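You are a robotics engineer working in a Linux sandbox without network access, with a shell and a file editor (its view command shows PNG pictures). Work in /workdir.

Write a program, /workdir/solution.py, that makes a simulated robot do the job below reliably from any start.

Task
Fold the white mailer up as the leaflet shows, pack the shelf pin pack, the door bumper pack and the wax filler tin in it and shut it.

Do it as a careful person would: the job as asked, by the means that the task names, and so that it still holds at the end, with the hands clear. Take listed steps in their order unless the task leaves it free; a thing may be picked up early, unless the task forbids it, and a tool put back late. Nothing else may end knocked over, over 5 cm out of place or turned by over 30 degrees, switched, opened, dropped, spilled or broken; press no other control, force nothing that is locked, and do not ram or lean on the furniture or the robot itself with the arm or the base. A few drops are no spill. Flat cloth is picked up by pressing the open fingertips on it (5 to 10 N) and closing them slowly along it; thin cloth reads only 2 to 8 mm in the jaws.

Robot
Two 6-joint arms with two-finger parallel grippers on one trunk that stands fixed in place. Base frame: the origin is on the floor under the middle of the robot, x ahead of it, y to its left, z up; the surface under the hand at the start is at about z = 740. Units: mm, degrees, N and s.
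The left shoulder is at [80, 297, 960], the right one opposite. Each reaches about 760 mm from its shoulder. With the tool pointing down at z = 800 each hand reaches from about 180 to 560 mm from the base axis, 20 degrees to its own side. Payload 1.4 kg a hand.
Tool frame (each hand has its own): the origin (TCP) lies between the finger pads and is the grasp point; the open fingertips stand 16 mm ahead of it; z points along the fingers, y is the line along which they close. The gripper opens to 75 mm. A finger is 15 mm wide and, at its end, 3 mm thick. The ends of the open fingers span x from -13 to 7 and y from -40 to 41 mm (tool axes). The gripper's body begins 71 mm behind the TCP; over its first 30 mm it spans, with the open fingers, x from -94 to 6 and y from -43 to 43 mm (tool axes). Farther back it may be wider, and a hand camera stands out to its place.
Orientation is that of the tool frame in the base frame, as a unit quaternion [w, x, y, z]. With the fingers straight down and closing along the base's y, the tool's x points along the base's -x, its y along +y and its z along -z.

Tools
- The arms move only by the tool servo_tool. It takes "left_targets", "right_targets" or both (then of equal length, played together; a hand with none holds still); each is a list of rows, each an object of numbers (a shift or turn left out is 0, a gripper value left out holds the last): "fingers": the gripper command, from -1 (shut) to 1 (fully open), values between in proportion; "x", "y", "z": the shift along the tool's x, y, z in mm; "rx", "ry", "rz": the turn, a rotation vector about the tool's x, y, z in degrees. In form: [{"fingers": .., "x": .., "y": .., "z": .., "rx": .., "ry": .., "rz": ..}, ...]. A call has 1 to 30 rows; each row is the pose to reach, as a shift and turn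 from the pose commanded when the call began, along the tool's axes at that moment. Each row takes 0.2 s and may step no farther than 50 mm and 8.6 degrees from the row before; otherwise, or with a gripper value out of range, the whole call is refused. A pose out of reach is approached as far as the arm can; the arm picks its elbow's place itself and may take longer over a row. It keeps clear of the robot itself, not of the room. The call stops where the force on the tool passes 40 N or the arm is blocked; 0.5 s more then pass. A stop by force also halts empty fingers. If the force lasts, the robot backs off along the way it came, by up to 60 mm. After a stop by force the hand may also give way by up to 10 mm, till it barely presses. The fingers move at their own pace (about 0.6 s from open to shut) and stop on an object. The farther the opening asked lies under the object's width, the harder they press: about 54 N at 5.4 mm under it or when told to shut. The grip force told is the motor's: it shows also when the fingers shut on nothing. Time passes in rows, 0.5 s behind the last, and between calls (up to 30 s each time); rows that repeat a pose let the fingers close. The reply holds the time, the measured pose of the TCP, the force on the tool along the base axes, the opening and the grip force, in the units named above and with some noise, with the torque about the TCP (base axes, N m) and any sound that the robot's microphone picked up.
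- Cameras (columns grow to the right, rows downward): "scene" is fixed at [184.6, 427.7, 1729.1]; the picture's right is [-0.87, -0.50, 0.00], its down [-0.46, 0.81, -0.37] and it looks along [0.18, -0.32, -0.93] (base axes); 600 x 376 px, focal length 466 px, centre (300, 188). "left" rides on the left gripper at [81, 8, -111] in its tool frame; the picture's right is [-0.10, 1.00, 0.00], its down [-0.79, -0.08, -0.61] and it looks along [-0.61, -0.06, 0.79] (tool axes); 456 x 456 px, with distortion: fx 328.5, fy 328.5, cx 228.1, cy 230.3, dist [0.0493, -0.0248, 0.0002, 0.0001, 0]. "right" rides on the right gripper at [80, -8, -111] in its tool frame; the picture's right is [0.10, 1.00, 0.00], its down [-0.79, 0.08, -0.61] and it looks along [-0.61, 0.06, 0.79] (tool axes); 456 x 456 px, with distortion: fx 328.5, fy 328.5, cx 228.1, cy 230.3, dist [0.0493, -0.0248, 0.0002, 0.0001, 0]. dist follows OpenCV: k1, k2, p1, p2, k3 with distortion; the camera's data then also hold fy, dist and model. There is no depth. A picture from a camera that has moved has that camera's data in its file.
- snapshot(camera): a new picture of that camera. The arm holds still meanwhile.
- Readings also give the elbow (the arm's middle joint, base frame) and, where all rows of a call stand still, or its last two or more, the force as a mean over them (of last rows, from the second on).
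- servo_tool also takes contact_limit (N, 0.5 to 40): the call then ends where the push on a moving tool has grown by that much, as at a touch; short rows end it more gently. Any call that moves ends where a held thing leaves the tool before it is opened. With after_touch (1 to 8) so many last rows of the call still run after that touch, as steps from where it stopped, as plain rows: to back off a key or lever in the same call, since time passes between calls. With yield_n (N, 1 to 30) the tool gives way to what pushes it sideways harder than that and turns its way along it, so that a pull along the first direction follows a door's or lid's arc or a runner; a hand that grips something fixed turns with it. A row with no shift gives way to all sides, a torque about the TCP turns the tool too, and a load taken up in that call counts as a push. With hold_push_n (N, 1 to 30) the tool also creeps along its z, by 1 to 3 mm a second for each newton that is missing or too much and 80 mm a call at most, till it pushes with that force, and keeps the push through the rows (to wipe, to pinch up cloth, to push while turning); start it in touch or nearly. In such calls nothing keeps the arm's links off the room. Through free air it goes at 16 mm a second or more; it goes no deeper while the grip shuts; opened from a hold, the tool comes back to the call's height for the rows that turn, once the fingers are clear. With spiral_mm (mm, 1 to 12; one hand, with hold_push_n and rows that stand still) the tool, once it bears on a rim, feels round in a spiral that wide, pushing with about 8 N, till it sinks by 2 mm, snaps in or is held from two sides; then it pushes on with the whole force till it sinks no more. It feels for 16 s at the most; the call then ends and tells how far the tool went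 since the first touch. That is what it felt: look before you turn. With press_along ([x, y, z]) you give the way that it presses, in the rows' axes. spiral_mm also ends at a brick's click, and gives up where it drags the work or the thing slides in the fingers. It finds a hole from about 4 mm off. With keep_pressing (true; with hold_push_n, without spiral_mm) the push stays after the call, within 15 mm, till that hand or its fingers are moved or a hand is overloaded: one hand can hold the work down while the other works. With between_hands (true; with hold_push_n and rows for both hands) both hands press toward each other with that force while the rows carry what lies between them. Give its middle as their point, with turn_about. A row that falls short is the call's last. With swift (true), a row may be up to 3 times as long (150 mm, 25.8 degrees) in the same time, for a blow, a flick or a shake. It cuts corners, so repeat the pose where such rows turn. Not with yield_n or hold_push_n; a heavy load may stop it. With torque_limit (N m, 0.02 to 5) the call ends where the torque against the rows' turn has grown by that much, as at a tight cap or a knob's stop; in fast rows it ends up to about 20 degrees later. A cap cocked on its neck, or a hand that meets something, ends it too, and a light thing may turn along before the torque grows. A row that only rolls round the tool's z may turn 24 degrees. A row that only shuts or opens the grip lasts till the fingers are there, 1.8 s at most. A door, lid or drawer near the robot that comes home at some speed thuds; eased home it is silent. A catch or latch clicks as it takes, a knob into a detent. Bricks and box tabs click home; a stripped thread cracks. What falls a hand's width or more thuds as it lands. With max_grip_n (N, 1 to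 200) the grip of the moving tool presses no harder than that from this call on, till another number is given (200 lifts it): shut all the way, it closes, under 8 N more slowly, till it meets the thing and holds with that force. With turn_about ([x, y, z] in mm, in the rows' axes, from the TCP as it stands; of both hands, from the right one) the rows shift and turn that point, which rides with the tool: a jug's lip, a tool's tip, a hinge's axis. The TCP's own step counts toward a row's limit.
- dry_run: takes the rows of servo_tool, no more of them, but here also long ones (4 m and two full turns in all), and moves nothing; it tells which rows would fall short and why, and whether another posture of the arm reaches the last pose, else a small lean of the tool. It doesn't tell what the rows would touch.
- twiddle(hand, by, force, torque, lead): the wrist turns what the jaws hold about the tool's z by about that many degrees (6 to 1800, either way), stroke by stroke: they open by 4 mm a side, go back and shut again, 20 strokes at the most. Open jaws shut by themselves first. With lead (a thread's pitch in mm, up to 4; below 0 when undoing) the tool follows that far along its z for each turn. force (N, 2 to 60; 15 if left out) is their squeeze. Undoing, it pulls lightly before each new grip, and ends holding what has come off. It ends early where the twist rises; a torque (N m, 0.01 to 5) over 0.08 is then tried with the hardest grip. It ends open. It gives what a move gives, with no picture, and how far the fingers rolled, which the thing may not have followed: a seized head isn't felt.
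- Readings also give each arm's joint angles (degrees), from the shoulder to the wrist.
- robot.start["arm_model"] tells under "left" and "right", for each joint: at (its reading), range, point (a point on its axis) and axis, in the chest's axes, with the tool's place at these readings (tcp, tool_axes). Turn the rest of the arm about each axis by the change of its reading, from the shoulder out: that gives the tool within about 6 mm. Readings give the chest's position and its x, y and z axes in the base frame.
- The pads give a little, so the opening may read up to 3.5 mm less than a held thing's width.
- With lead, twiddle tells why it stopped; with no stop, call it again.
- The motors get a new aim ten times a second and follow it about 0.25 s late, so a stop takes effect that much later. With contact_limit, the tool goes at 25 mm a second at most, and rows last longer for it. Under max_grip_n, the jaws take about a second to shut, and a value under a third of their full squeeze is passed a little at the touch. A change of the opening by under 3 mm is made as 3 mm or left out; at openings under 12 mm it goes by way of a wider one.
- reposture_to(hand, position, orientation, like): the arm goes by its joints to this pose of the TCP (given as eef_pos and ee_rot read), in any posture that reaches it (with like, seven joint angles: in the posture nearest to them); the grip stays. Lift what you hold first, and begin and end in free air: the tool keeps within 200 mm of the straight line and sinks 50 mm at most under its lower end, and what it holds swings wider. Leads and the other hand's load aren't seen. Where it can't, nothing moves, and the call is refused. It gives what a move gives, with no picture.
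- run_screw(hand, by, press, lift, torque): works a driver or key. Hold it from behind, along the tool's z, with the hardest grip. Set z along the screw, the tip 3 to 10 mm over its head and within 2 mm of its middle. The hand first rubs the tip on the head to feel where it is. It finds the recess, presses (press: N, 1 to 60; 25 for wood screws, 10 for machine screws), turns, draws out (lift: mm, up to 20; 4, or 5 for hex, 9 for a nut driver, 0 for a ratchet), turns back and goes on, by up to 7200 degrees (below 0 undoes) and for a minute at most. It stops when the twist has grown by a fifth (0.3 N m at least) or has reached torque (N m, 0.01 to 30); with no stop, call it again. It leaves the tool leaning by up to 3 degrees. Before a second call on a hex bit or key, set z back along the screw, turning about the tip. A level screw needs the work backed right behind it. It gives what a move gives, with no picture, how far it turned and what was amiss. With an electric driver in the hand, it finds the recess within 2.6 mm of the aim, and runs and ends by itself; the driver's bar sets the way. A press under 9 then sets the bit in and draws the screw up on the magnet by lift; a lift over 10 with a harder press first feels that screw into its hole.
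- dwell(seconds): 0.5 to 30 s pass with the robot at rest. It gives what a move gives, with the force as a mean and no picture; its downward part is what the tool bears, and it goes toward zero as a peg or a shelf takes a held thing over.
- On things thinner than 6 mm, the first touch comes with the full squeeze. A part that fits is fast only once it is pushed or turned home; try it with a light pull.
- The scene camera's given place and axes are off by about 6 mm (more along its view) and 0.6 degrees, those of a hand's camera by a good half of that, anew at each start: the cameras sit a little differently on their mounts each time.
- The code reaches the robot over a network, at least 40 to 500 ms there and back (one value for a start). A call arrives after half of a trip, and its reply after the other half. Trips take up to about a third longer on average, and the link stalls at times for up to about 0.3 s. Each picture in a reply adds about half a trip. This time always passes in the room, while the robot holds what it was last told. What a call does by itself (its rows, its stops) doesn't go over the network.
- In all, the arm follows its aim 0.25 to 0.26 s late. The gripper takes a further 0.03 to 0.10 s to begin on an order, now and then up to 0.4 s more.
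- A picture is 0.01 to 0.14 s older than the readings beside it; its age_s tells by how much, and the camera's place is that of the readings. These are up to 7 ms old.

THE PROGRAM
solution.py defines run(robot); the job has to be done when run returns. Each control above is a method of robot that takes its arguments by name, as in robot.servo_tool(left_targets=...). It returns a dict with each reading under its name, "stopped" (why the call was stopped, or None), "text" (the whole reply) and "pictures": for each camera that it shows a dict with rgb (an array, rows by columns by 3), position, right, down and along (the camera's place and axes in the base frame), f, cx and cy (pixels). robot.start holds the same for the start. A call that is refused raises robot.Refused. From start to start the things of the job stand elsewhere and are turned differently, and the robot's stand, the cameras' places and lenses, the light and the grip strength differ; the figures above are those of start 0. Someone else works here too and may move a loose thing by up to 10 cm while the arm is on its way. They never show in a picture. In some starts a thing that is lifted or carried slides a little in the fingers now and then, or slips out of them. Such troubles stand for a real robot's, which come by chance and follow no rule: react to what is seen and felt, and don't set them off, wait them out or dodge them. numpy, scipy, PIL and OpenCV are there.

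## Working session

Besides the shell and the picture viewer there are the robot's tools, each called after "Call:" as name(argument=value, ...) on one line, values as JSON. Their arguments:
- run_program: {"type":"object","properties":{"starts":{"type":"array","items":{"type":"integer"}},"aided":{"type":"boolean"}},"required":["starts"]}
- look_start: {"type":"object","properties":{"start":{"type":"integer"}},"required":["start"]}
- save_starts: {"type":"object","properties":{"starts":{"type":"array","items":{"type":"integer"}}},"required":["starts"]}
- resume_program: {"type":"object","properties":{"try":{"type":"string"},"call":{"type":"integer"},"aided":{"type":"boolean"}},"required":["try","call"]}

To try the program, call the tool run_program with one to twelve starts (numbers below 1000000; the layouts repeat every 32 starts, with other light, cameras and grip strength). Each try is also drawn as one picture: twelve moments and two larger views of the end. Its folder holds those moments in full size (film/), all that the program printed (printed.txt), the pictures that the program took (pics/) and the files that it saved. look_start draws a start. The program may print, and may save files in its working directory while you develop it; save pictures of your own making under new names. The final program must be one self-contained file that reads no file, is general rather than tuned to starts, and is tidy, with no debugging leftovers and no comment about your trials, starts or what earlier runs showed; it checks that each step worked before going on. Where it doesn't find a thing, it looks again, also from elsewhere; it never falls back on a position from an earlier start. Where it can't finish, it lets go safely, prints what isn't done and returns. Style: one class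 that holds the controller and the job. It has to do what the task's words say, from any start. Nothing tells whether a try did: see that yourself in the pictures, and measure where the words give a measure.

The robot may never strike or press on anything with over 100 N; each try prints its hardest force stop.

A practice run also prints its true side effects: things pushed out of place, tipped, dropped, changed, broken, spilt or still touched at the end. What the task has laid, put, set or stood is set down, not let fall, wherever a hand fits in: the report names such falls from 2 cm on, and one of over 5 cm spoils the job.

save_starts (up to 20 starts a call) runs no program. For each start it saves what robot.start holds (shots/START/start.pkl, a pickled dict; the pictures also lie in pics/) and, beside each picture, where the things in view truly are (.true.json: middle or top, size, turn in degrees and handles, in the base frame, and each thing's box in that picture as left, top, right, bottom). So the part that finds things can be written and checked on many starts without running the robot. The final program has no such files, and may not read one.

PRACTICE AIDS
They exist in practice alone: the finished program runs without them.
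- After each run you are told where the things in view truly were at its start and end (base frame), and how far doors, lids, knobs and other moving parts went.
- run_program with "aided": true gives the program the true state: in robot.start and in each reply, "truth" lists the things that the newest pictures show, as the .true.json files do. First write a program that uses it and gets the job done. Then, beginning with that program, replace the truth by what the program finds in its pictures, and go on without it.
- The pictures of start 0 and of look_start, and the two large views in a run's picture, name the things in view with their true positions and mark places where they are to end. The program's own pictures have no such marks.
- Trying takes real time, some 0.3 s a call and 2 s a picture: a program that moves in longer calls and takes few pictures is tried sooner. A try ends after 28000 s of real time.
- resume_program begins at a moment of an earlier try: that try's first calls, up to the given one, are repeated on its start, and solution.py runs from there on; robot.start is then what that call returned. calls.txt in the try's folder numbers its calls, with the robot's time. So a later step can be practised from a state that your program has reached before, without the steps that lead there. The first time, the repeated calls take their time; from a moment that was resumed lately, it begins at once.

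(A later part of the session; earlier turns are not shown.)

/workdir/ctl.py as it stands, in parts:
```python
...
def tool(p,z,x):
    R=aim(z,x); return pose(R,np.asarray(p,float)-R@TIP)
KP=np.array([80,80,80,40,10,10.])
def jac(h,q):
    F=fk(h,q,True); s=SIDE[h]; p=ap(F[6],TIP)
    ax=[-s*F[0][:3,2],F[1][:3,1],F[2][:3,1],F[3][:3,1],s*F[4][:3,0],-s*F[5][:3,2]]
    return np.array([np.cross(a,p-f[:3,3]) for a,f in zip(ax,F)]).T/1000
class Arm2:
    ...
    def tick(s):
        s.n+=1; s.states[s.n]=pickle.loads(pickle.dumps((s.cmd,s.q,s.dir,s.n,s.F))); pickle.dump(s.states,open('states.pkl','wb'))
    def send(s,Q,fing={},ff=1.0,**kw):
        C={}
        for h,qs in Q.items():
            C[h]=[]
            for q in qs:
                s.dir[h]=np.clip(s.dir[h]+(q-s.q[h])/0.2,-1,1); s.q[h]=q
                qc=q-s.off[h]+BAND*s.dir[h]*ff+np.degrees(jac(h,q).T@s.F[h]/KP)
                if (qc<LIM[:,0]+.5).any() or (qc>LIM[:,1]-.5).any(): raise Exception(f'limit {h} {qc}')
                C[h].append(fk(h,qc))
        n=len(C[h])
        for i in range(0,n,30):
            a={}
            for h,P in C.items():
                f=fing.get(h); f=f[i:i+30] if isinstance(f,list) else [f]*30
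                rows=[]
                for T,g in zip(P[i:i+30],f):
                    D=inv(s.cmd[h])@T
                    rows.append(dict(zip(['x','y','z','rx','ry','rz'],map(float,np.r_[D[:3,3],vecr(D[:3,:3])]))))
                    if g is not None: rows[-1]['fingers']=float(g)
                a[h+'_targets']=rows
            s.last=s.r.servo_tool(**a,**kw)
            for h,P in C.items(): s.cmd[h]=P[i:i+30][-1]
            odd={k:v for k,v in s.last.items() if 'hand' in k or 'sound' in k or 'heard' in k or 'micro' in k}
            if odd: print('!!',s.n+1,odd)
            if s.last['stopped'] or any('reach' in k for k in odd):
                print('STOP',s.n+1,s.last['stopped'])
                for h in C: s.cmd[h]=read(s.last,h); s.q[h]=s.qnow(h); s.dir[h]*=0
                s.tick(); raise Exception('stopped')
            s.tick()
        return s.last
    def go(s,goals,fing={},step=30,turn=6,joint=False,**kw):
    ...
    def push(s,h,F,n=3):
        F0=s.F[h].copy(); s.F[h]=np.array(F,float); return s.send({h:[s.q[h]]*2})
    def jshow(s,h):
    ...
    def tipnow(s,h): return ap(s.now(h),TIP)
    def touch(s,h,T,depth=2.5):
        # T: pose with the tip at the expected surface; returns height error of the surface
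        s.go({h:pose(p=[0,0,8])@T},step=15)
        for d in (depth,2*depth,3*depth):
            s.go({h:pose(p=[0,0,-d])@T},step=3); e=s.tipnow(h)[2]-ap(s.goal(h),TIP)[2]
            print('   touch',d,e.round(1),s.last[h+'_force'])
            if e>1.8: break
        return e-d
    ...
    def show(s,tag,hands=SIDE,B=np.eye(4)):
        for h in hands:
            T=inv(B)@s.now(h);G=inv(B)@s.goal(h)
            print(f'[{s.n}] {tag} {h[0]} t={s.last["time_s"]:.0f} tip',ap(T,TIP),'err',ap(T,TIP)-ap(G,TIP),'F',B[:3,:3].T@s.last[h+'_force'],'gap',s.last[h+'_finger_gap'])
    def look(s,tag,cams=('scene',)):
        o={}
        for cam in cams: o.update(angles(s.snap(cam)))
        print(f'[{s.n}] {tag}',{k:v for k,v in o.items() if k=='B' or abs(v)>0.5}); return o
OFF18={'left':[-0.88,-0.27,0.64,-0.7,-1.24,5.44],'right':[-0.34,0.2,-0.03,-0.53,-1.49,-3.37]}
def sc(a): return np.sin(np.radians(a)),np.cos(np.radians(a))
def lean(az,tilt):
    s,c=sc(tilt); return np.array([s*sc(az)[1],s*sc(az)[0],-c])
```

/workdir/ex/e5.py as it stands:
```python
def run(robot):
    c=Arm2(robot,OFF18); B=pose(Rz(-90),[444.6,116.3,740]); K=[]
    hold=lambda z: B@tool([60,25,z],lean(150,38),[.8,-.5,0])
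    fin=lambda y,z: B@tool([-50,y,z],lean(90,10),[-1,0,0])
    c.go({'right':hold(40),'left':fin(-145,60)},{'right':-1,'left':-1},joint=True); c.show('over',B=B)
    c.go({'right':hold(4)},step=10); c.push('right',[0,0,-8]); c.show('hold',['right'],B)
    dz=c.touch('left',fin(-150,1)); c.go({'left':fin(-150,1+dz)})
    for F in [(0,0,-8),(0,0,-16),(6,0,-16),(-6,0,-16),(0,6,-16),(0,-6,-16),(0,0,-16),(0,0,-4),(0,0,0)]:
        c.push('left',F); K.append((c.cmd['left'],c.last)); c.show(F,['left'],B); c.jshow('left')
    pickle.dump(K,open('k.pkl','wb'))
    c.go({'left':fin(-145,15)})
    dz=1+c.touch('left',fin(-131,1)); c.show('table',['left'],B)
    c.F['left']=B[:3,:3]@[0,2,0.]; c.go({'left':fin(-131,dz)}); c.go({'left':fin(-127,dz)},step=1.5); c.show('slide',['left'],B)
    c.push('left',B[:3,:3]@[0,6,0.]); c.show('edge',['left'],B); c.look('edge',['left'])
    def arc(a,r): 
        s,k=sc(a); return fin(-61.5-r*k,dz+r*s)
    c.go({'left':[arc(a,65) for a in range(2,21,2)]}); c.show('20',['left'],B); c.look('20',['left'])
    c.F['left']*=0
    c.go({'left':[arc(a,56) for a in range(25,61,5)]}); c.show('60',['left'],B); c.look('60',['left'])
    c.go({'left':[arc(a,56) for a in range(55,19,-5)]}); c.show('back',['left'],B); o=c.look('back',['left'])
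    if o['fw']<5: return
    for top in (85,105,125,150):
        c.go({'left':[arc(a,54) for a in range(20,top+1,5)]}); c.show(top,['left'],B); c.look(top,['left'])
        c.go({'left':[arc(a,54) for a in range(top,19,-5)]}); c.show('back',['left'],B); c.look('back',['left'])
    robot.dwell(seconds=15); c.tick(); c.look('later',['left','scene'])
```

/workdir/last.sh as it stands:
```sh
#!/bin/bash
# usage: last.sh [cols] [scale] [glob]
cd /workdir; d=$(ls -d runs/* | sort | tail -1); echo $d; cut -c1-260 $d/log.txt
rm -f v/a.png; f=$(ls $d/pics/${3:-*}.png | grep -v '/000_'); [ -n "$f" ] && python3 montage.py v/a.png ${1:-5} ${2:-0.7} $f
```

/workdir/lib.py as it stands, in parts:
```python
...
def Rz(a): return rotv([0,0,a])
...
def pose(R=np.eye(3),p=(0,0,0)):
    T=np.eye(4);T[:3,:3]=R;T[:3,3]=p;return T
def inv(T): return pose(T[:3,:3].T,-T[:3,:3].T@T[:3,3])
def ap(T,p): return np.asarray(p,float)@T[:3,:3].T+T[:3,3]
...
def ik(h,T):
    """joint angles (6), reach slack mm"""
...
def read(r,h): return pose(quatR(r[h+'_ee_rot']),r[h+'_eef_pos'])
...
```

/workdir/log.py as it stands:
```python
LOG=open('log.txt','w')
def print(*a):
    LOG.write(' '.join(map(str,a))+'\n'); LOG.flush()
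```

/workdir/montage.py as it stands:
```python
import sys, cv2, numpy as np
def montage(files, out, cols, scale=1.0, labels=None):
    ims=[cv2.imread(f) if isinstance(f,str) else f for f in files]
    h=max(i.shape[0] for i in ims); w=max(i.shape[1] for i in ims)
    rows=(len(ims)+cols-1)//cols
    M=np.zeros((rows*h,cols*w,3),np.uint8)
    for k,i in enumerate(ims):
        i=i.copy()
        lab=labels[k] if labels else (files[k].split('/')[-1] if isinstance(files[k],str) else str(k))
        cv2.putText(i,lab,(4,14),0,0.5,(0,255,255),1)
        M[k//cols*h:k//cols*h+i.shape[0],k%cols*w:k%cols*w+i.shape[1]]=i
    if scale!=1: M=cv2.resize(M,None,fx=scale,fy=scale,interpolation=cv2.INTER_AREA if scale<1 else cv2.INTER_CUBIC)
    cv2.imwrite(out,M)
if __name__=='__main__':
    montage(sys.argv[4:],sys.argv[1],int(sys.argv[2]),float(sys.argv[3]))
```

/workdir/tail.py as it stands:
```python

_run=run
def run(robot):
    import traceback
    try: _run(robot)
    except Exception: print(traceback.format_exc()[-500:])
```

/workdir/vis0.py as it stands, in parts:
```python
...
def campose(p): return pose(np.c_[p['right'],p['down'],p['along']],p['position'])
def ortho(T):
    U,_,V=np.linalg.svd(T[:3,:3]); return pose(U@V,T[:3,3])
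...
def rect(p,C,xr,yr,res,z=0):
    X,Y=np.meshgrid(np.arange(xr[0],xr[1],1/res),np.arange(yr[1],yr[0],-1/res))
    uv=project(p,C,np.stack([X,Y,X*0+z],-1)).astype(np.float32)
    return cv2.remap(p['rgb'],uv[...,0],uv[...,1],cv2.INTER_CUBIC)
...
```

```bash
cd /workdir; ./last.sh 5 0.6
```

```text
runs/008_start18
[1] over l t=4 tip [ -48.9 -144.9   61.2] err [1.1 0.1 1.2] F [0.  0.3 0.1] gap 0.0
[1] over r t=4 tip [60.4 25.  40.1] err [ 0.4 -0.   0.1] F [ 2.8 -2.9  0.7] gap 0.0
[3] hold r t=7 tip [60.6 24.3  1.9] err [ 0.6 -0.7 -2.1] F [ 3.8 -4.  13.7] gap 0.0
   touch 2.5 -1.8 [-0.2, 0.4, 1.3]
   touch 5.0 -2.6 [0.2, 0.7, 0.0]
   touch 7.5 -2.6 [0.0, 0.4, 0.8]
[9] (0, 0, -8) l t=16 tip [ -54.8 -166.9  -21.9] err [ -4.8 -16.9 -12.8] F [-0.3 -1.3  1.7] gap 0.0
   jerr [-0.0, 0.09, 0.53, -0.26, -0.45, -0.03] F [-1.3, 0.3, 1.7] M [0.02, -0.01, 0.01] q [42.9, 27.3, 138.0, 10.4, 96.1, -53.5]
[10] (0, 0, -16) l t=17 tip [ -57.1 -181.7  -32. ] err [ -7.1 -31.7 -22.9] F [-0.7  0.1  2. ] gap 0.0
   jerr [0.09, -0.07, 0.3, 0.34, -0.29, 0.26] F [0.1, 0.7, 2.0] M [0.0, -0.03, -0.06] q [42.8, 28.9, 139.0, 9.9, 93.4, -53.4]
[11] (6, 0, -16) l t=18 tip [ -54.2 -161.8  -27. ] err [ -4.2 -11.8 -17.9] F [-0.3 -0.5 -1.1] gap 0.0
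   jerr [-0.25, -0.85, 0.43, -0.56, 0.46, -0.62] F [-0.5, 0.3, -1.1] M [-0.01, 0.01, 0.02] q [42.5, 28.9, 137.3, 9.1, 96.5, -54.1]
; s.F[h]=np.array(F,float); return s.send({h:[s.q[h]]*2})
                                                       ~~~~~~^^^^^^^^^^^^^^^^
  File "solution.py", line 149, in send
    s.last=s.r.servo_tool(**a,**kw)
           ~~~~~~~~~~~~~~^^^^^^^^^^
           ~~~~~~~~~~~~^^
Refused: row 1 steps farther than a row can; nothing moved
```

```bash
cd /workdir; cat > t8.py <<'E'
from vis0 import *
from montage import *
import json
ims=[];L=[]
for i in range(32):
    T={}
    for c in ['scene','left','right']:
        for t in json.load(open(f'shots/{i}/pics/000_{c}.true.json'))['things']:
            if t['name'] not in T or (t['name']=='black liner' and t['centre'][1]>T[t['name']]['centre'][1]): T[t['name']]=t
    l=T.get('black liner'); L.append((i,l and (l['centre'][:2],l['yaw'])))
    d=pickle.load(open(f'shots/{i}/start.pkl','rb')); p=d['pictures']['scene']
    im=rect(p,inv(ortho(campose(p)))@pose(Rz(-90),[0,0,741]),(-650,450),(100,950),0.36)[...,::-1].copy()
    for x in range(200,950,100): cv2.line(im,(0,int((950-x)*.36)),(999,int((950-x)*.36)),(0,200,0) if x!=300 else (0,0,255),1)
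    for y in range(-600,450,200): cv2.line(im,(int((y+650)*.36),0),(int((y+650)*.36),999),(0,200,0) if y else (0,0,255),1)
    ims.append(im)
print(L)
k=[0,3,4,5,7,8,9,10,13,15,18,19,21,23,24,27,29,30,20,6]
montage([ims[i] for i in k],'v/a.png',5,1,[str(i) for i in k])
E
python3 t8.py
```

```text
[(0, ([400.0, -185.0], 0.0)), (1, None), (2, ([450.0, -235.0], 0.0)), (3, None), (4, None), (5, None), (6, ([400.0, -185.0], 0.0)), (7, ([450.0, -185.0], 0.0)), (8, ([500.0, -285.0], 0.0)), (9, ([550.0, -285.0], 0.0)), (10, ([500.0, -335.0], 0.0)), (11, ([400.0, -285.0], 0.0)), (12, ([450.0, -185.0], 0.0)), (13, None), (14, None), (15, None), (16, None), (17, None), (18, ([500.0, -235.0], 0.0)), (19, ([500.0, -285.0], 0.0)), (20, ([400.0, -285.0], 0.0)), (21, None), (22, ([450.0, -235.0], 0.0)), (23, ([400.0, -235.0], 0.0)), (24, None), (25, None), (26, None), (27, None), (28, ([450.0, -335.0], 0.0)), (29, None), (30, ([400.0, -285.0], 0.0)), (31, None)]
```

View /workdir/v/a.png

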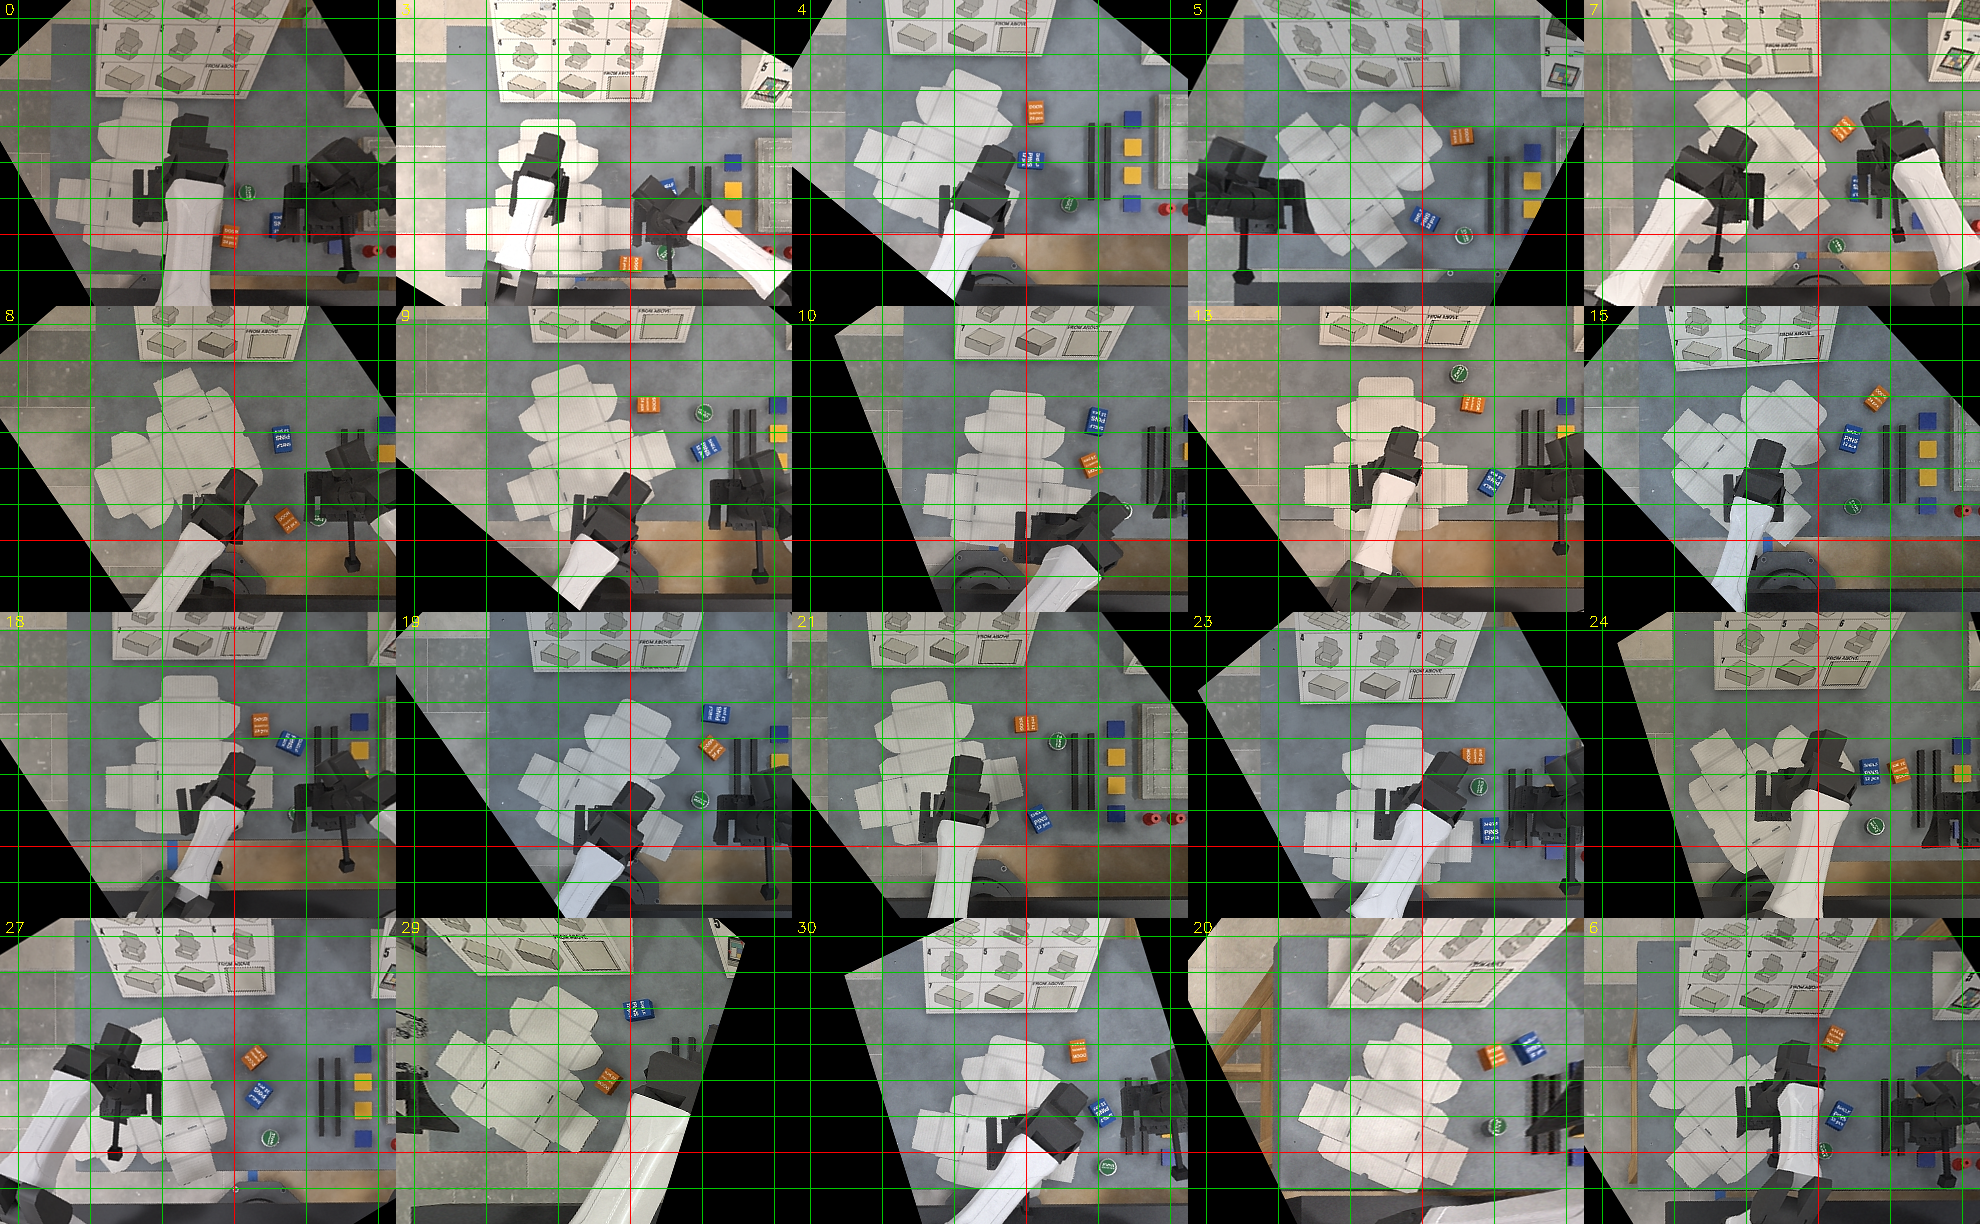

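```bash
cd /workdir
python3 - <<'E'
s=open('ex/e5.py').read()
s=s.replace("'left':fin(-145,60)}","'left':f2(40)}").replace("dz=c.touch('left',fin(-150,1)); c.go({'left':fin(-150,1+dz)})","dz=c.touch('left',f2(1)); c.go({'left':f2(1+dz)})")
s=s.replace("    c.go({'right':hold(40)","    f2=lambda z: B@tool([-200,-95,z],lean(90,5),[-1,-1,0])\n    c.go({'right':hold(40)")
s=s.replace("[(0,0,-8),(0,0,-16),(6,0,-16),(-6,0,-16),(0,6,-16),(0,-6,-16),(0,0,-16),(0,0,-4),(0,0,0)]","[(0,0,-8),(0,0,-16),(5,0,-16),(-5,0,-16),(0,5,-16),(0,-5,-16),(0,0,-16),(0,0,-4),(0,0,0)]")
s=s.replace("c.go({'left':fin(-145,15)})","c.go({'left':[f2(20),fin(-131,20)]})")
open('ex/e5.py','w').write(s)
s=open('ctl.py').read()
s=s.replace("F0=s.F[h].copy(); s.F[h]=np.array(F,float); return s.send({h:[s.q[h]]*2})","return s.send({h:[s.q[h]]*n},F={h:F})")
s=s.replace("def send(s,Q,fing={},ff=1.0,**kw):","def send(s,Q,fing={},ff=1.0,F={},**kw):")
s=s.replace("""            C[h]=[]
            for q in qs:
""","""            C[h]=[]; F0=s.F[h]; F1=np.array(F.get(h,F0),float)
            for i,q in enumerate(qs):
                s.F[h]=F0+(F1-F0)*min(1,(i+1)/min(3,len(qs)))
""")
open('ctl.py','w').write(s)
s=open('ex/e5.py').read()
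s=s.replace("c.F['left']*=0\n    c.go({'left':[arc(a,56) for a in range(25,61,5)]})","c.go({'left':[arc(a,56) for a in range(25,61,5)]},F={'left':[0,0,0]})")
open('ex/e5.py','w').write(s)
E
cat > b.sh <<'E'
#!/bin/bash
# b.sh start exp : build and check
cd /workdir; ./mk.sh lib.py log.py ctl.py ex/$2.py; python3 chk.py $1 2>&1 | tail -4; cat tail.py >> solution.py
E
chmod +x b.sh; ./b.sh 18 e5
```

```text
ok calls 51 time 82 margin 21.2
```

Call:
run_program(starts=[18], aided=true)

```text
start 18: the program ran to its end; ended at 48 s after 30 calls; force stops 0; side effects: wj mailer is still touched; picture: runs/009_start18/film.png
truly, at the start (base frame, mm): white mailer middle [444.0, 116.0, 741.0], turned -90.0 degrees; shelf pin pack middle [561.0, -162.0, 749.0], turned 156.0 degrees; white mailer inside top [448.0, 116.0, 743.0], turned -90.0 degrees; door bumper pack middle [611.0, -77.0, 748.0], turned -87.0 degrees; wax filler tin middle [370.0, -177.0, 749.0], turned -148.0 degrees; white mailer front wall middle [351.0, 116.0, 741.0], turned to 0.0 degrees (shut 90.0, open 0.0); white mailer left front ear middle [352.0, 234.0, 741.0], turned to -0.0 degrees (shut 90.0, open 0.0); white mailer right front ear middle [351.0, -1.0, 741.0], turned to -0.0 degrees (shut 90.0, open 0.0); white mailer right inner wall middle [443.0, -81.0, 741.0], turned to 0.0 degrees (shut 90.0, open 0.0); white mailer right wall top middle [443.0, -46.0, 741.0], turned to 0.0 degrees (shut 90.0, open 0.0); white mailer right outer wall middle [444.0, -10.0, 741.0], turned to 0.0 degrees (shut 90.0, open 0.0); white mailer left outer wall middle [445.0, 242.0, 741.0], turned to 0.0 degrees (shut 90.0, open 0.0); white mailer left wall top middle [445.0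, 278.0, 741.0], turned to 0.0 degrees (shut 90.0, open 0.0); black liner middle [500.0, -235.0, 747.0], turned 0.0 degrees; white mailer left inner wall middle [446.0, 313.0, 741.0], turned to 0.0 degrees (shut 90.0, open 0.0); white mailer back wall middle [539.0, 115.0, 741.0], turned to -0.0 degrees (shut 90.0, open 0.0)
truly, at the end (base frame, mm): white mailer middle [445.0, 116.0, 741.0], turned -90.0 degrees; shelf pin pack middle [561.0, -162.0, 749.0], turned 156.0 degrees; white mailer inside top [449.0, 116.0, 743.0], turned -90.0 degrees; door bumper pack middle [611.0, -77.0, 748.0], turned -87.0 degrees; wax filler tin middle [370.0, -177.0, 749.0], turned -148.0 degrees; white mailer right outer wall middle [444.0, -10.0, 742.0], turned to 0.0 degrees (shut 90.0, open 0.0); white mailer front wall middle [351.0, 117.0, 742.0], turned to 0.0 degrees (shut 90.0, open 0.0); white mailer left front ear middle [353.0, 234.0, 742.0], turned to -0.0 degrees (shut 90.0, open 0.0); white mailer right back ear middle [537.0, -2.0, 742.0], turned to 0.0 degrees (shut 90.0, open 0.0); white mailer right wall top middle [444.0, -46.0, 742.0], turned to -0.0 degrees (shut 90.0, open 0.0); white mailer back wall middle [539.0, 116.0, 741.0], turned to 0.0 degrees (shut 90.0, open 0.0); white mailer right front ear middle [351.0, -1.0, 742.0], turned to 0.0 degrees (shut 90.0, open 0.0); white mailer right inner wall middle [444.0, -81.0, 742.0], turned to -0.0 degrees (shut 90.0, open 0.0); white mailer left outer wall middle [446.0, 242.0, 742.0], turned to -0.0 degrees (shut 90.0, open 0.0); white mailer left wall top middle [446.0, 278.0, 742.0], turned to -0.0 degrees (shut 90.0, open 0.0); white mailer right lid wing middle [631.0, 9.0, 742.0], turned to 0.0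 degrees (shut 90.0, open 0.0)
truly, parts that move: white mailer front wall turns from 90 (shut) to 0 (open) degrees: 0 at the start, 0 to 0 on the way, 0 at the end; white mailer left front ear turns from 90 (shut) to 0 (open) degrees: -0 at the start, -0 to -0 on the way, -0 at the end; white mailer right front ear turns from 90 (shut) to 0 (open) degrees: -0 at the start, -0 to -0 on the way, 0 at the end; white mailer right inner wall turns from 90 (shut) to 0 (open) degrees: 0 at the start, 0 to 0 on the way, -0 at the end; white mailer right wall top turns from 90 (shut) to 0 (open) degrees: 0 at the start, 0 to 0 on the way, -0 at the end; white mailer right outer wall turns from 90 (shut) to 0 (open) degrees: 0 at the start, 0 to 0 on the way, 0 at the end; white mailer left outer wall turns from 90 (shut) to 0 (open) degrees: 0 at the start, 0 to 0 on the way, -0 at the end; white mailer left wall top turns from 90 (shut) to 0 (open) degrees: 0 at the start, 0 to 0 on the way, -0 at the end
```

```bash
cd /workdir; ./last.sh 5 0.6 | grep -v jerr
```

```text
runs/009_start18
[1] over l t=3 tip [-201.4  -96.6   37.4] err [-1.4 -1.6 -2.6] F [0.4 1.1 0.1] gap 0.0
[1] over r t=3 tip [60.1 24.3 40. ] err [ 0.1 -0.7 -0. ] F [ 2.9 -3.   0.8] gap 0.0
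[3] hold r t=7 tip [60.3 23.4  2.1] err [ 0.3 -1.6 -1.9] F [ 3.  -1.3 13.5] gap 0.0
   touch 2.5 0.3 [0.3, -0.2, 5.9]
   touch 5.0 2.6 [-1.0, -1.0, 7.1]
[8] (0, 0, -8) l t=14 tip [-201.4  -98.5   -1.6] err [-1.4 -3.5 -0.2] F [0.2 1.5 6.8] gap 0.0
[9] (0, 0, -16) l t=15 tip [-200.2  -98.8   -2. ] err [-0.2 -3.8 -0.6] F [ 0.4  2.  13.8] gap 0.0
[10] (5, 0, -16) l t=17 tip [-200.9  -97.8   -2. ] err [-0.9 -2.8 -0.6] F [ 0.7 -0.7 10.9] gap 0.0
[11] (-5, 0, -16) l t=18 tip [-200.6 -102.8   -2.5] err [-0.6 -7.8 -1.1] F [ 1.2  4.4 16.5] gap 0.0
[12] (0, 5, -16) l t=20 tip [-203.3  -98.9   -1.7] err [-3.3 -3.9 -0.3] F [ 3.6 -0.8 12.3] gap 0.0
[13] (0, -5, -16) l t=21 tip [-198.2  -98.4   -2.1] err [ 1.8 -3.4 -0.7] F [-4.4  0.2 12.3] gap 0.0
[14] (0, 0, -16) l t=23 tip [-200.5  -98.6   -2. ] err [-0.5 -3.6 -0.6] F [ 0.4  1.7 11.4] gap 0.0
[15] (0, 0, -4) l t=24 tip [-201.9  -98.3   -1.3] err [-1.9 -3.3  0.1] F [ 0.8 -0.5  4. ] gap 0.0
[16] (0, 0, 0) l t=26 tip [-201.7  -98.1   -0.8] err [-1.7 -3.1  0.6] F [-0.8  0.7 -1.4] gap 0.0
   touch 2.5 0.8 [-1.9, 0.6, 5.4]
   touch 5.0 3.1 [-2.0, 0.6, 8.5]
[20] table l t=33 tip [ -51.4 -135.6   -0.9] err [-1.4 -4.6  3.1] F [-0.6 -2.   8.5] gap 0.0
[22] slide l t=36 tip [ -50.3 -118.9    2.4] err [-0.3  8.1  3.2] F [ 0.3 -1.4  1.1] gap 0.0
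[23] edge l t=37 tip [ -50.2 -102.6    9.2] err [-0.2 24.4 10. ] F [ 0.7 -0.4 -0.2] gap 0.0
[24] edge {'B': ([445.0, 116.0, 741.0], -90.0, 0)}
[25] 20 l t=40 tip [-49.3 -96.5  35.1] err [ 0.7 26.1 13.7] F [-0.6 -0.5 -1.5] gap 0.0
[26] 20 {'B': ([445.0, 116.0, 741.0], -90.0, 0)}
[27] 60 l t=44 tip [-49.1 -88.5  49.4] err [0.9 1.  1.7] F [-0.3 -1.  -0.3] gap 0.0
[28] 60 {'B': ([445.0, 116.0, 741.0], -90.0, 0)}
[29] back l t=47 tip [ -51.5 -117.5   16.5] err [-1.5 -3.4 -1.8] F [-0.7 -0.2  1.5] gap 0.0
[30] back {'B': ([445.0, 116.0, 741.0], -90.0, 0)}
```

```bash
cd /workdir; python3 -c "
from lib import *
exec(open('ctl.py').read())
K=pickle.load(open('runs/009_start18/k.pkl','rb'))
E=[];T=[];Q=[]
for cmd,r in K:
    q=ik('left',read(r,'left'))[0]; E.append(np.radians(ik('left',cmd)[0]-q)); T.append(-jac('left',q).T@r['left_force']); Q.append(q)
E=np.array(E);T=np.array(T);Q=np.array(Q)
for j in range(6): print(j,np.polyfit(E[:,j],T[:,j],1).round(2).tolist(),np.corrcoef(E[:,j],T[:,j])[0,1].round(2),(Q[:,j]-Q[-1,j]).round(2).tolist(),T[:,j].round(1).tolist())
"
cat > ex/e6.py <<'E'
def run(robot):
    c=Arm2(robot,OFF18); B=pose(Rz(-90),[444.6,116.3,740]); K=[]
    hold=lambda z: B@tool([60,25,z],lean(150,38),[.8,-.5,0])
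    fin=lambda y,z: B@tool([-50,y,z],lean(90,10),[-1,0,0])
    c.go({'right':hold(40),'left':fin(-131,40)},{'right':-1,'left':-1},joint=True); c.show('over',B=B)
    c.go({'right':hold(4)},step=10); c.push('right',[0,0,-8]); c.show('hold',['right'],B)
    z0=1+c.touch('left',fin(-131,1)); c.show('table',['left'],B)
    z=z0-1.5
    for y in range(-129,-108,3):
        c.go({'left':fin(y,z)}); c.show('slide',['left'],B); p=ap(inv(B),c.tipnow('left'))
        if p[2]>z0+.7: z-=p[2]-z0
        elif y-p[1]>4 and p[1]<-129: z+=0.8
    c.look('edge',['left'])
    pre=y-p[1]
    def arc(a,r,pre=0): 
        s,k=sc(a); return fin(-61.5-r*k+pre,z0+r*s)
    c.go({'left':[arc(a,66,pre) for a in range(2,21,2)]}); c.show('20',['left'],B); c.look('20',['left'])
    c.go({'left':[arc(a,56) for a in range(25,61,5)]}); c.show('60',['left'],B); c.look('60',['left'])
    c.go({'left':[arc(a,56) for a in range(55,19,-5)]}); c.show('back',['left'],B); o=c.look('back',['left'])
    if o['fw']<5: return
    for top in (85,105,125,150):
        c.go({'left':[arc(a,54) for a in range(20,top+1,5)]}); c.show(top,['left'],B); c.look(top,['left'])
        c.go({'left':[arc(a,54) for a in range(top,19,-5)]}); c.show('back',['left'],B); c.look('back',['left'])
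    robot.dwell(seconds=15); c.tick(); c.look('later',['left','scene'])
E
./b.sh 18 e6
```

```text
0 [78.07, 0.15] 0.88 [-0.19, -0.03, -0.1, -0.15, -0.28, 0.25, -0.07, -0.2, 0.0] [-0.1, -0.2, -0.2, -0.4, -1.0, 1.3, -0.1, -0.2, 0.2]
1 [72.23, 0.81] 0.96 [0.26, 0.31, 0.33, 0.04, 0.12, -0.02, 0.16, 0.03, 0.0] [2.2, 4.2, 2.8, 5.4, 3.2, 3.3, 3.4, 1.0, -0.2]
2 [78.31, 0.19] 0.94 [-0.24, -0.21, -0.25, 0.49, 0.13, 0.33, 0.05, 0.07, 0.0] [1.7, 2.9, 1.3, 4.4, 1.5, 1.7, 2.4, 0.4, 0.1]
3 [14.74, 0.11] 0.62 [0.26, 0.22, 0.08, 0.1, -0.15, -0.51, -0.14, -0.12, 0.0] [0.3, 0.3, -0.3, 0.9, -0.3, -0.2, 0.3, -0.2, 0.2]
4 [8.65, -0.07] 0.98 [-0.39, -0.49, -0.43, -0.62, 0.03, -0.69, -0.47, -0.27, 0.0] [-0.2, -0.5, -0.3, -0.4, 0.2, -1.3, -0.4, -0.0, -0.1]
5 [7.81, 0.04] 0.88 [0.13, 0.15, -0.09, 0.18, -0.12, 0.17, 0.1, -0.04, 0.0] [0.1, 0.1, -0.0, 0.2, -0.1, 0.2, 0.1, -0.0, 0.0]
ok calls 40 time 66 margin 20.5
```

```bash
cd /workdir; sed -i 's/KP=np.array(\[80,80,80,40,10,10.\])/KP=np.array([80,80,80,10,10,10.])/' ctl.py; ./b.sh 18 e6
```

```text
ok calls 40 time 66 margin 20.5
```

Call:
run_program(starts=[18], aided=true)

```text
start 18: the program ran to its end; ended at 31 s after 20 calls; force stops 0; side effects: wj mailer is still touched; picture: runs/010_start18/film.png
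truly, at the start (base frame, mm): white mailer middle [444.0, 116.0, 741.0], turned -90.0 degrees; shelf pin pack middle [561.0, -162.0, 749.0], turned 156.0 degrees; white mailer inside top [448.0, 116.0, 743.0], turned -90.0 degrees; door bumper pack middle [611.0, -77.0, 748.0], turned -87.0 degrees; wax filler tin middle [370.0, -177.0, 749.0], turned -148.0 degrees; white mailer front wall middle [351.0, 116.0, 741.0], turned to 0.0 degrees (shut 90.0, open 0.0); white mailer left front ear middle [352.0, 234.0, 741.0], turned to -0.0 degrees (shut 90.0, open 0.0); white mailer right front ear middle [351.0, -1.0, 741.0], turned to -0.0 degrees (shut 90.0, open 0.0); white mailer right inner wall middle [443.0, -81.0, 741.0], turned to 0.0 degrees (shut 90.0, open 0.0); white mailer right wall top middle [443.0, -46.0, 741.0], turned to 0.0 degrees (shut 90.0, open 0.0); white mailer right outer wall middle [444.0, -10.0, 741.0], turned to 0.0 degrees (shut 90.0, open 0.0); white mailer left outer wall middle [445.0, 242.0, 741.0], turned to 0.0 degrees (shut 90.0, open 0.0); white mailer left wall top middle [445.0, 278.0, 741.0], turned to 0.0 degrees (shut 90.0, open 0.0); black liner middle [500.0, -235.0, 747.0], turned 0.0 degrees; white mailer left inner wall middle [446.0, 313.0, 741.0], turned to 0.0 degrees (shut 90.0, open 0.0); white mailer back wall middle [539.0, 115.0, 741.0], turned to -0.0 degrees (shut 90.0, open 0.0)
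truly, at the end (base frame, mm): white mailer middle [446.0, 116.0, 741.0], turned -91.0 degrees; shelf pin pack middle [561.0, -162.0, 749.0], turned 156.0 degrees; white mailer inside top [450.0, 116.0, 743.0], turned -91.0 degrees; door bumper pack middle [611.0, -77.0, 748.0], turned -87.0 degrees; wax filler tin middle [370.0, -177.0, 749.0], turned -148.0 degrees; white mailer right outer wall middle [443.0, -10.0, 742.0], turned to 0.0 degrees (shut 90.0, open 0.0); white mailer front wall middle [352.0, 118.0, 742.0], turned to 0.4 degrees (shut 90.0, open 0.0); white mailer left front ear middle [355.0, 236.0, 742.0], turned to 0.0 degrees (shut 90.0, open 0.0); white mailer right back ear middle [536.0, -3.0, 742.0], turned to 0.0 degrees (shut 90.0, open 0.0); white mailer right wall top middle [442.0, -45.0, 742.0], turned to -0.0 degrees (shut 90.0, open 0.0); white mailer back wall middle [540.0, 114.0, 741.0], turned to 0.0 degrees (shut 90.0, open 0.0); white mailer right front ear middle [351.0, 1.0, 742.0], turned to 0.0 degrees (shut 90.0, open 0.0); white mailer right inner wall middle [442.0, -81.0, 742.0], turned to -0.0 degrees (shut 90.0, open 0.0); white mailer left outer wall middle [448.0, 242.0, 741.0], turned to -0.0 degrees (shut 90.0, open 0.0); white mailer left wall top middle [449.0, 278.0, 741.0], turned to 0.0 degrees (shut 90.0, open 0.0); white mailer right lid wing middle [631.0, 6.0, 742.0], turned to 0.0 degrees (shut 90.0, open 0.0)
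truly, parts that move: white mailer front wall turns from 90 (shut) to 0 (open) degrees: 0 at the start, 0 to 0.4 on the way, 0.4 at the end; white mailer left front ear turns from 90 (shut) to 0 (open) degrees: -0 at the start, -0 to -0 on the way, 0 at the end; white mailer right front ear turns from 90 (shut) to 0 (open) degrees: -0 at the start, -0 to -0 on the way, 0 at the end; white mailer right inner wall turns from 90 (shut) to 0 (open) degrees: 0 at the start, 0 to 0 on the way, -0 at the end; white mailer right wall top turns from 90 (shut) to 0 (open) degrees: 0 at the start, 0 to 0 on the way, -0 at the end; white mailer right outer wall turns from 90 (shut) to 0 (open) degrees: 0 at the start, 0 to 0 on the way, 0 at the end; white mailer left outer wall turns from 90 (shut) to 0 (open) degrees: 0 at the start, 0 to 0 on the way, -0 at the end; white mailer left wall top turns from 90 (shut) to 0 (open) degrees: 0 at the start, 0 to 0 on the way, 0 at the end
```

```bash
cd /workdir; ./last.sh 5 0.6 | grep -v jerr
```

```text
runs/010_start18
[1] over l t=4 tip [ -50.6 -132.1   38.2] err [-0.6 -1.1 -1.8] F [0.4 0.9 1.1] gap 0.0
[1] over r t=4 tip [59.5 25.8 40.3] err [-0.5  0.8  0.3] F [ 3.4 -3.1  1. ] gap 0.0
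[3] hold r t=8 tip [60.7 23.6  2. ] err [ 0.7 -1.4 -2. ] F [ 1.1  0.7 10.8] gap 0.0
   touch 2.5 1.0 [-1.3, 0.0, 4.8]
   touch 5.0 3.3 [-1.1, 0.5, 8.4]
[6] table l t=12 tip [ -52.3 -134.4   -0.7] err [-2.3 -3.4  3.3] F [-0.5 -1.1  8.4] gap 0.0
[7] slide l t=13 tip [ -49.1 -126.8    1.7] err [0.9 2.2 3.9] F [-1.6 -0.9  1.6] gap 0.0
[8] slide l t=14 tip [ -50.3 -127.3   -0.7] err [-0.3 -1.3  3.9] F [ 0.6 -4.9  9. ] gap 0.0
[9] slide l t=15 tip [ -50.6 -127.3   -0.6] err [-0.6 -4.3  3.9] F [ 0.9 -4.9  8.5] gap 0.0
[10] slide l t=16 tip [ -50.5 -127.2   -0.6] err [-0.5 -7.2  3.9] F [ 0.6 -5.9  8.7] gap 0.0
[11] slide l t=18 tip [ -50.6 -126.8   -0.7] err [-0.6 -9.8  3.8] F [ 1.1 -5.8 10. ] gap 0.0
[12] slide l t=19 tip [ -50.7 -126.8   -0.6] err [ -0.7 -12.8   3.9] F [ 1.5 -6.5  9.5] gap 0.0
[13] slide l t=20 tip [ -50.7 -126.7   -0.7] err [ -0.7 -15.7   3.8] F [ 0.9 -6.2  8.5] gap 0.0
[14] edge {'B': ([444.0, 116.0, 741.0], -90.0, 0)}
[15] 20 l t=24 tip [ -46.5 -106.7   21.7] err [ 3.5  1.1 -0.2] F [ 0.5 -0.4 -1.5] gap 0.0
[16] 20 {'B': ([446.0, 116.0, 741.0], -91.0, 0)}
[17] 60 l t=27 tip [-50.1 -89.3  48.7] err [-0.1  0.2  0.9] F [-3.1 -2.4 -0.3] gap 0.0
[18] 60 {'B': ([446.0, 116.0, 741.0], -91.0, 0)}
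[19] back l t=30 tip [ -51.  -117.2   16.1] err [-1.  -3.1 -2.4] F [ 0.5 -0.   0.9] gap 0.0
[20] back {'B': ([446.0, 116.0, 741.0], -91.0, 0)}
```

```bash
cd /workdir; cat > ex/e7.py <<'E'
def run(robot):
    c=Arm2(robot,OFF18); B=pose(Rz(-90),[444.6,116.3,740]); K=[]
    hold=lambda z: B@tool([0,10,z],lean(150,38),[.8,-.5,0])
    fin=lambda y,z,t=25: B@tool([-60,y,z],lean(90,t),[-1,0,0])
    c.go({'right':hold(40),'left':fin(-160,60)},{'right':-1,'left':-1},joint=True); c.show('over',B=B)
    c.go({'right':hold(4)},step=10); c.push('right',[0,0,-8]); c.show('hold',['right'],B)
    B=pose(p=[-40,0,0])@B
    c.go({'right':hold(4),'left':fin(-145,30)},step=5); c.show('drag',['right'],B); o=c.look('drag',['right'])
    if 'B' in o: B=pose(Rz(o['B'][1]),[o['B'][0][0]+.5,o['B'][0][1],740])
    c.go({'left':[fin(-145,-15),fin(-122,-15)]},step=6); c.show('under',['left'],B); c.look('under',['left'])
    def arc(a,r): 
        s,k=sc(a); return fin(-61.5-r*k,r*s)
    c.go({'left':[arc(a,54) for a in range(-12,21,4)]}); c.show('20',['left'],B); c.look('20',['left'])
    c.go({'left':[arc(a,54) for a in range(25,61,5)]}); c.show('60',['left'],B); c.look('60',['left'])
    c.go({'left':[arc(a,54) for a in range(55,4,-5)]}); c.show('back',['left'],B); o=c.look('back',['left'])
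    if o['fw']<5: return
    for top in (85,105,125,150):
        c.go({'left':[arc(a,54) for a in range(10,top+1,5)]}); c.show(top,['left'],B); c.look(top,['left'])
        c.go({'left':[arc(a,54) for a in range(top,9,-5)]}); c.show('back',['left'],B); c.look('back',['left'])
    robot.dwell(seconds=15); c.tick(); c.look('later',['left','scene'])
E
./b.sh 18 e7; python3 -c "
from lib import *
exec(open('ctl.py').read())
B=pose(Rz(-90),[404.6,116.3,740])
T=B@tool([-60,-145,-15],lean(90,25),[-1,0,0]); print(ap(T,[[81,8,-111],[-44,0,-166],[0,0,0]]),ik('left',T))
T=B@tool([-60,-145,-15],lean(45,25),[-1,0,0]); print(ap(T,[[81,8,-111],[-44,0,-166],[0,0,0]]),ik('left',T))"
```

```text
ok calls 32 time 63 margin 19.6
[[213.2 254.8 843.5]
 [182.7 129.8 889.9]
 [252.8 173.8 739.5]] (array([ 54.2,  22.4, 155.3, -13. , 110.1, -38.5]), np.float64(345.9532347567508))
[[236.6 289.2 820.3]
 [200.9 186.3 903.1]
 [254.6 178.7 740.2]] (array([ 38.9,  14.9, 164.7, -24.5,  87.4, -53.3]), np.float64(386.05112173218225))
```

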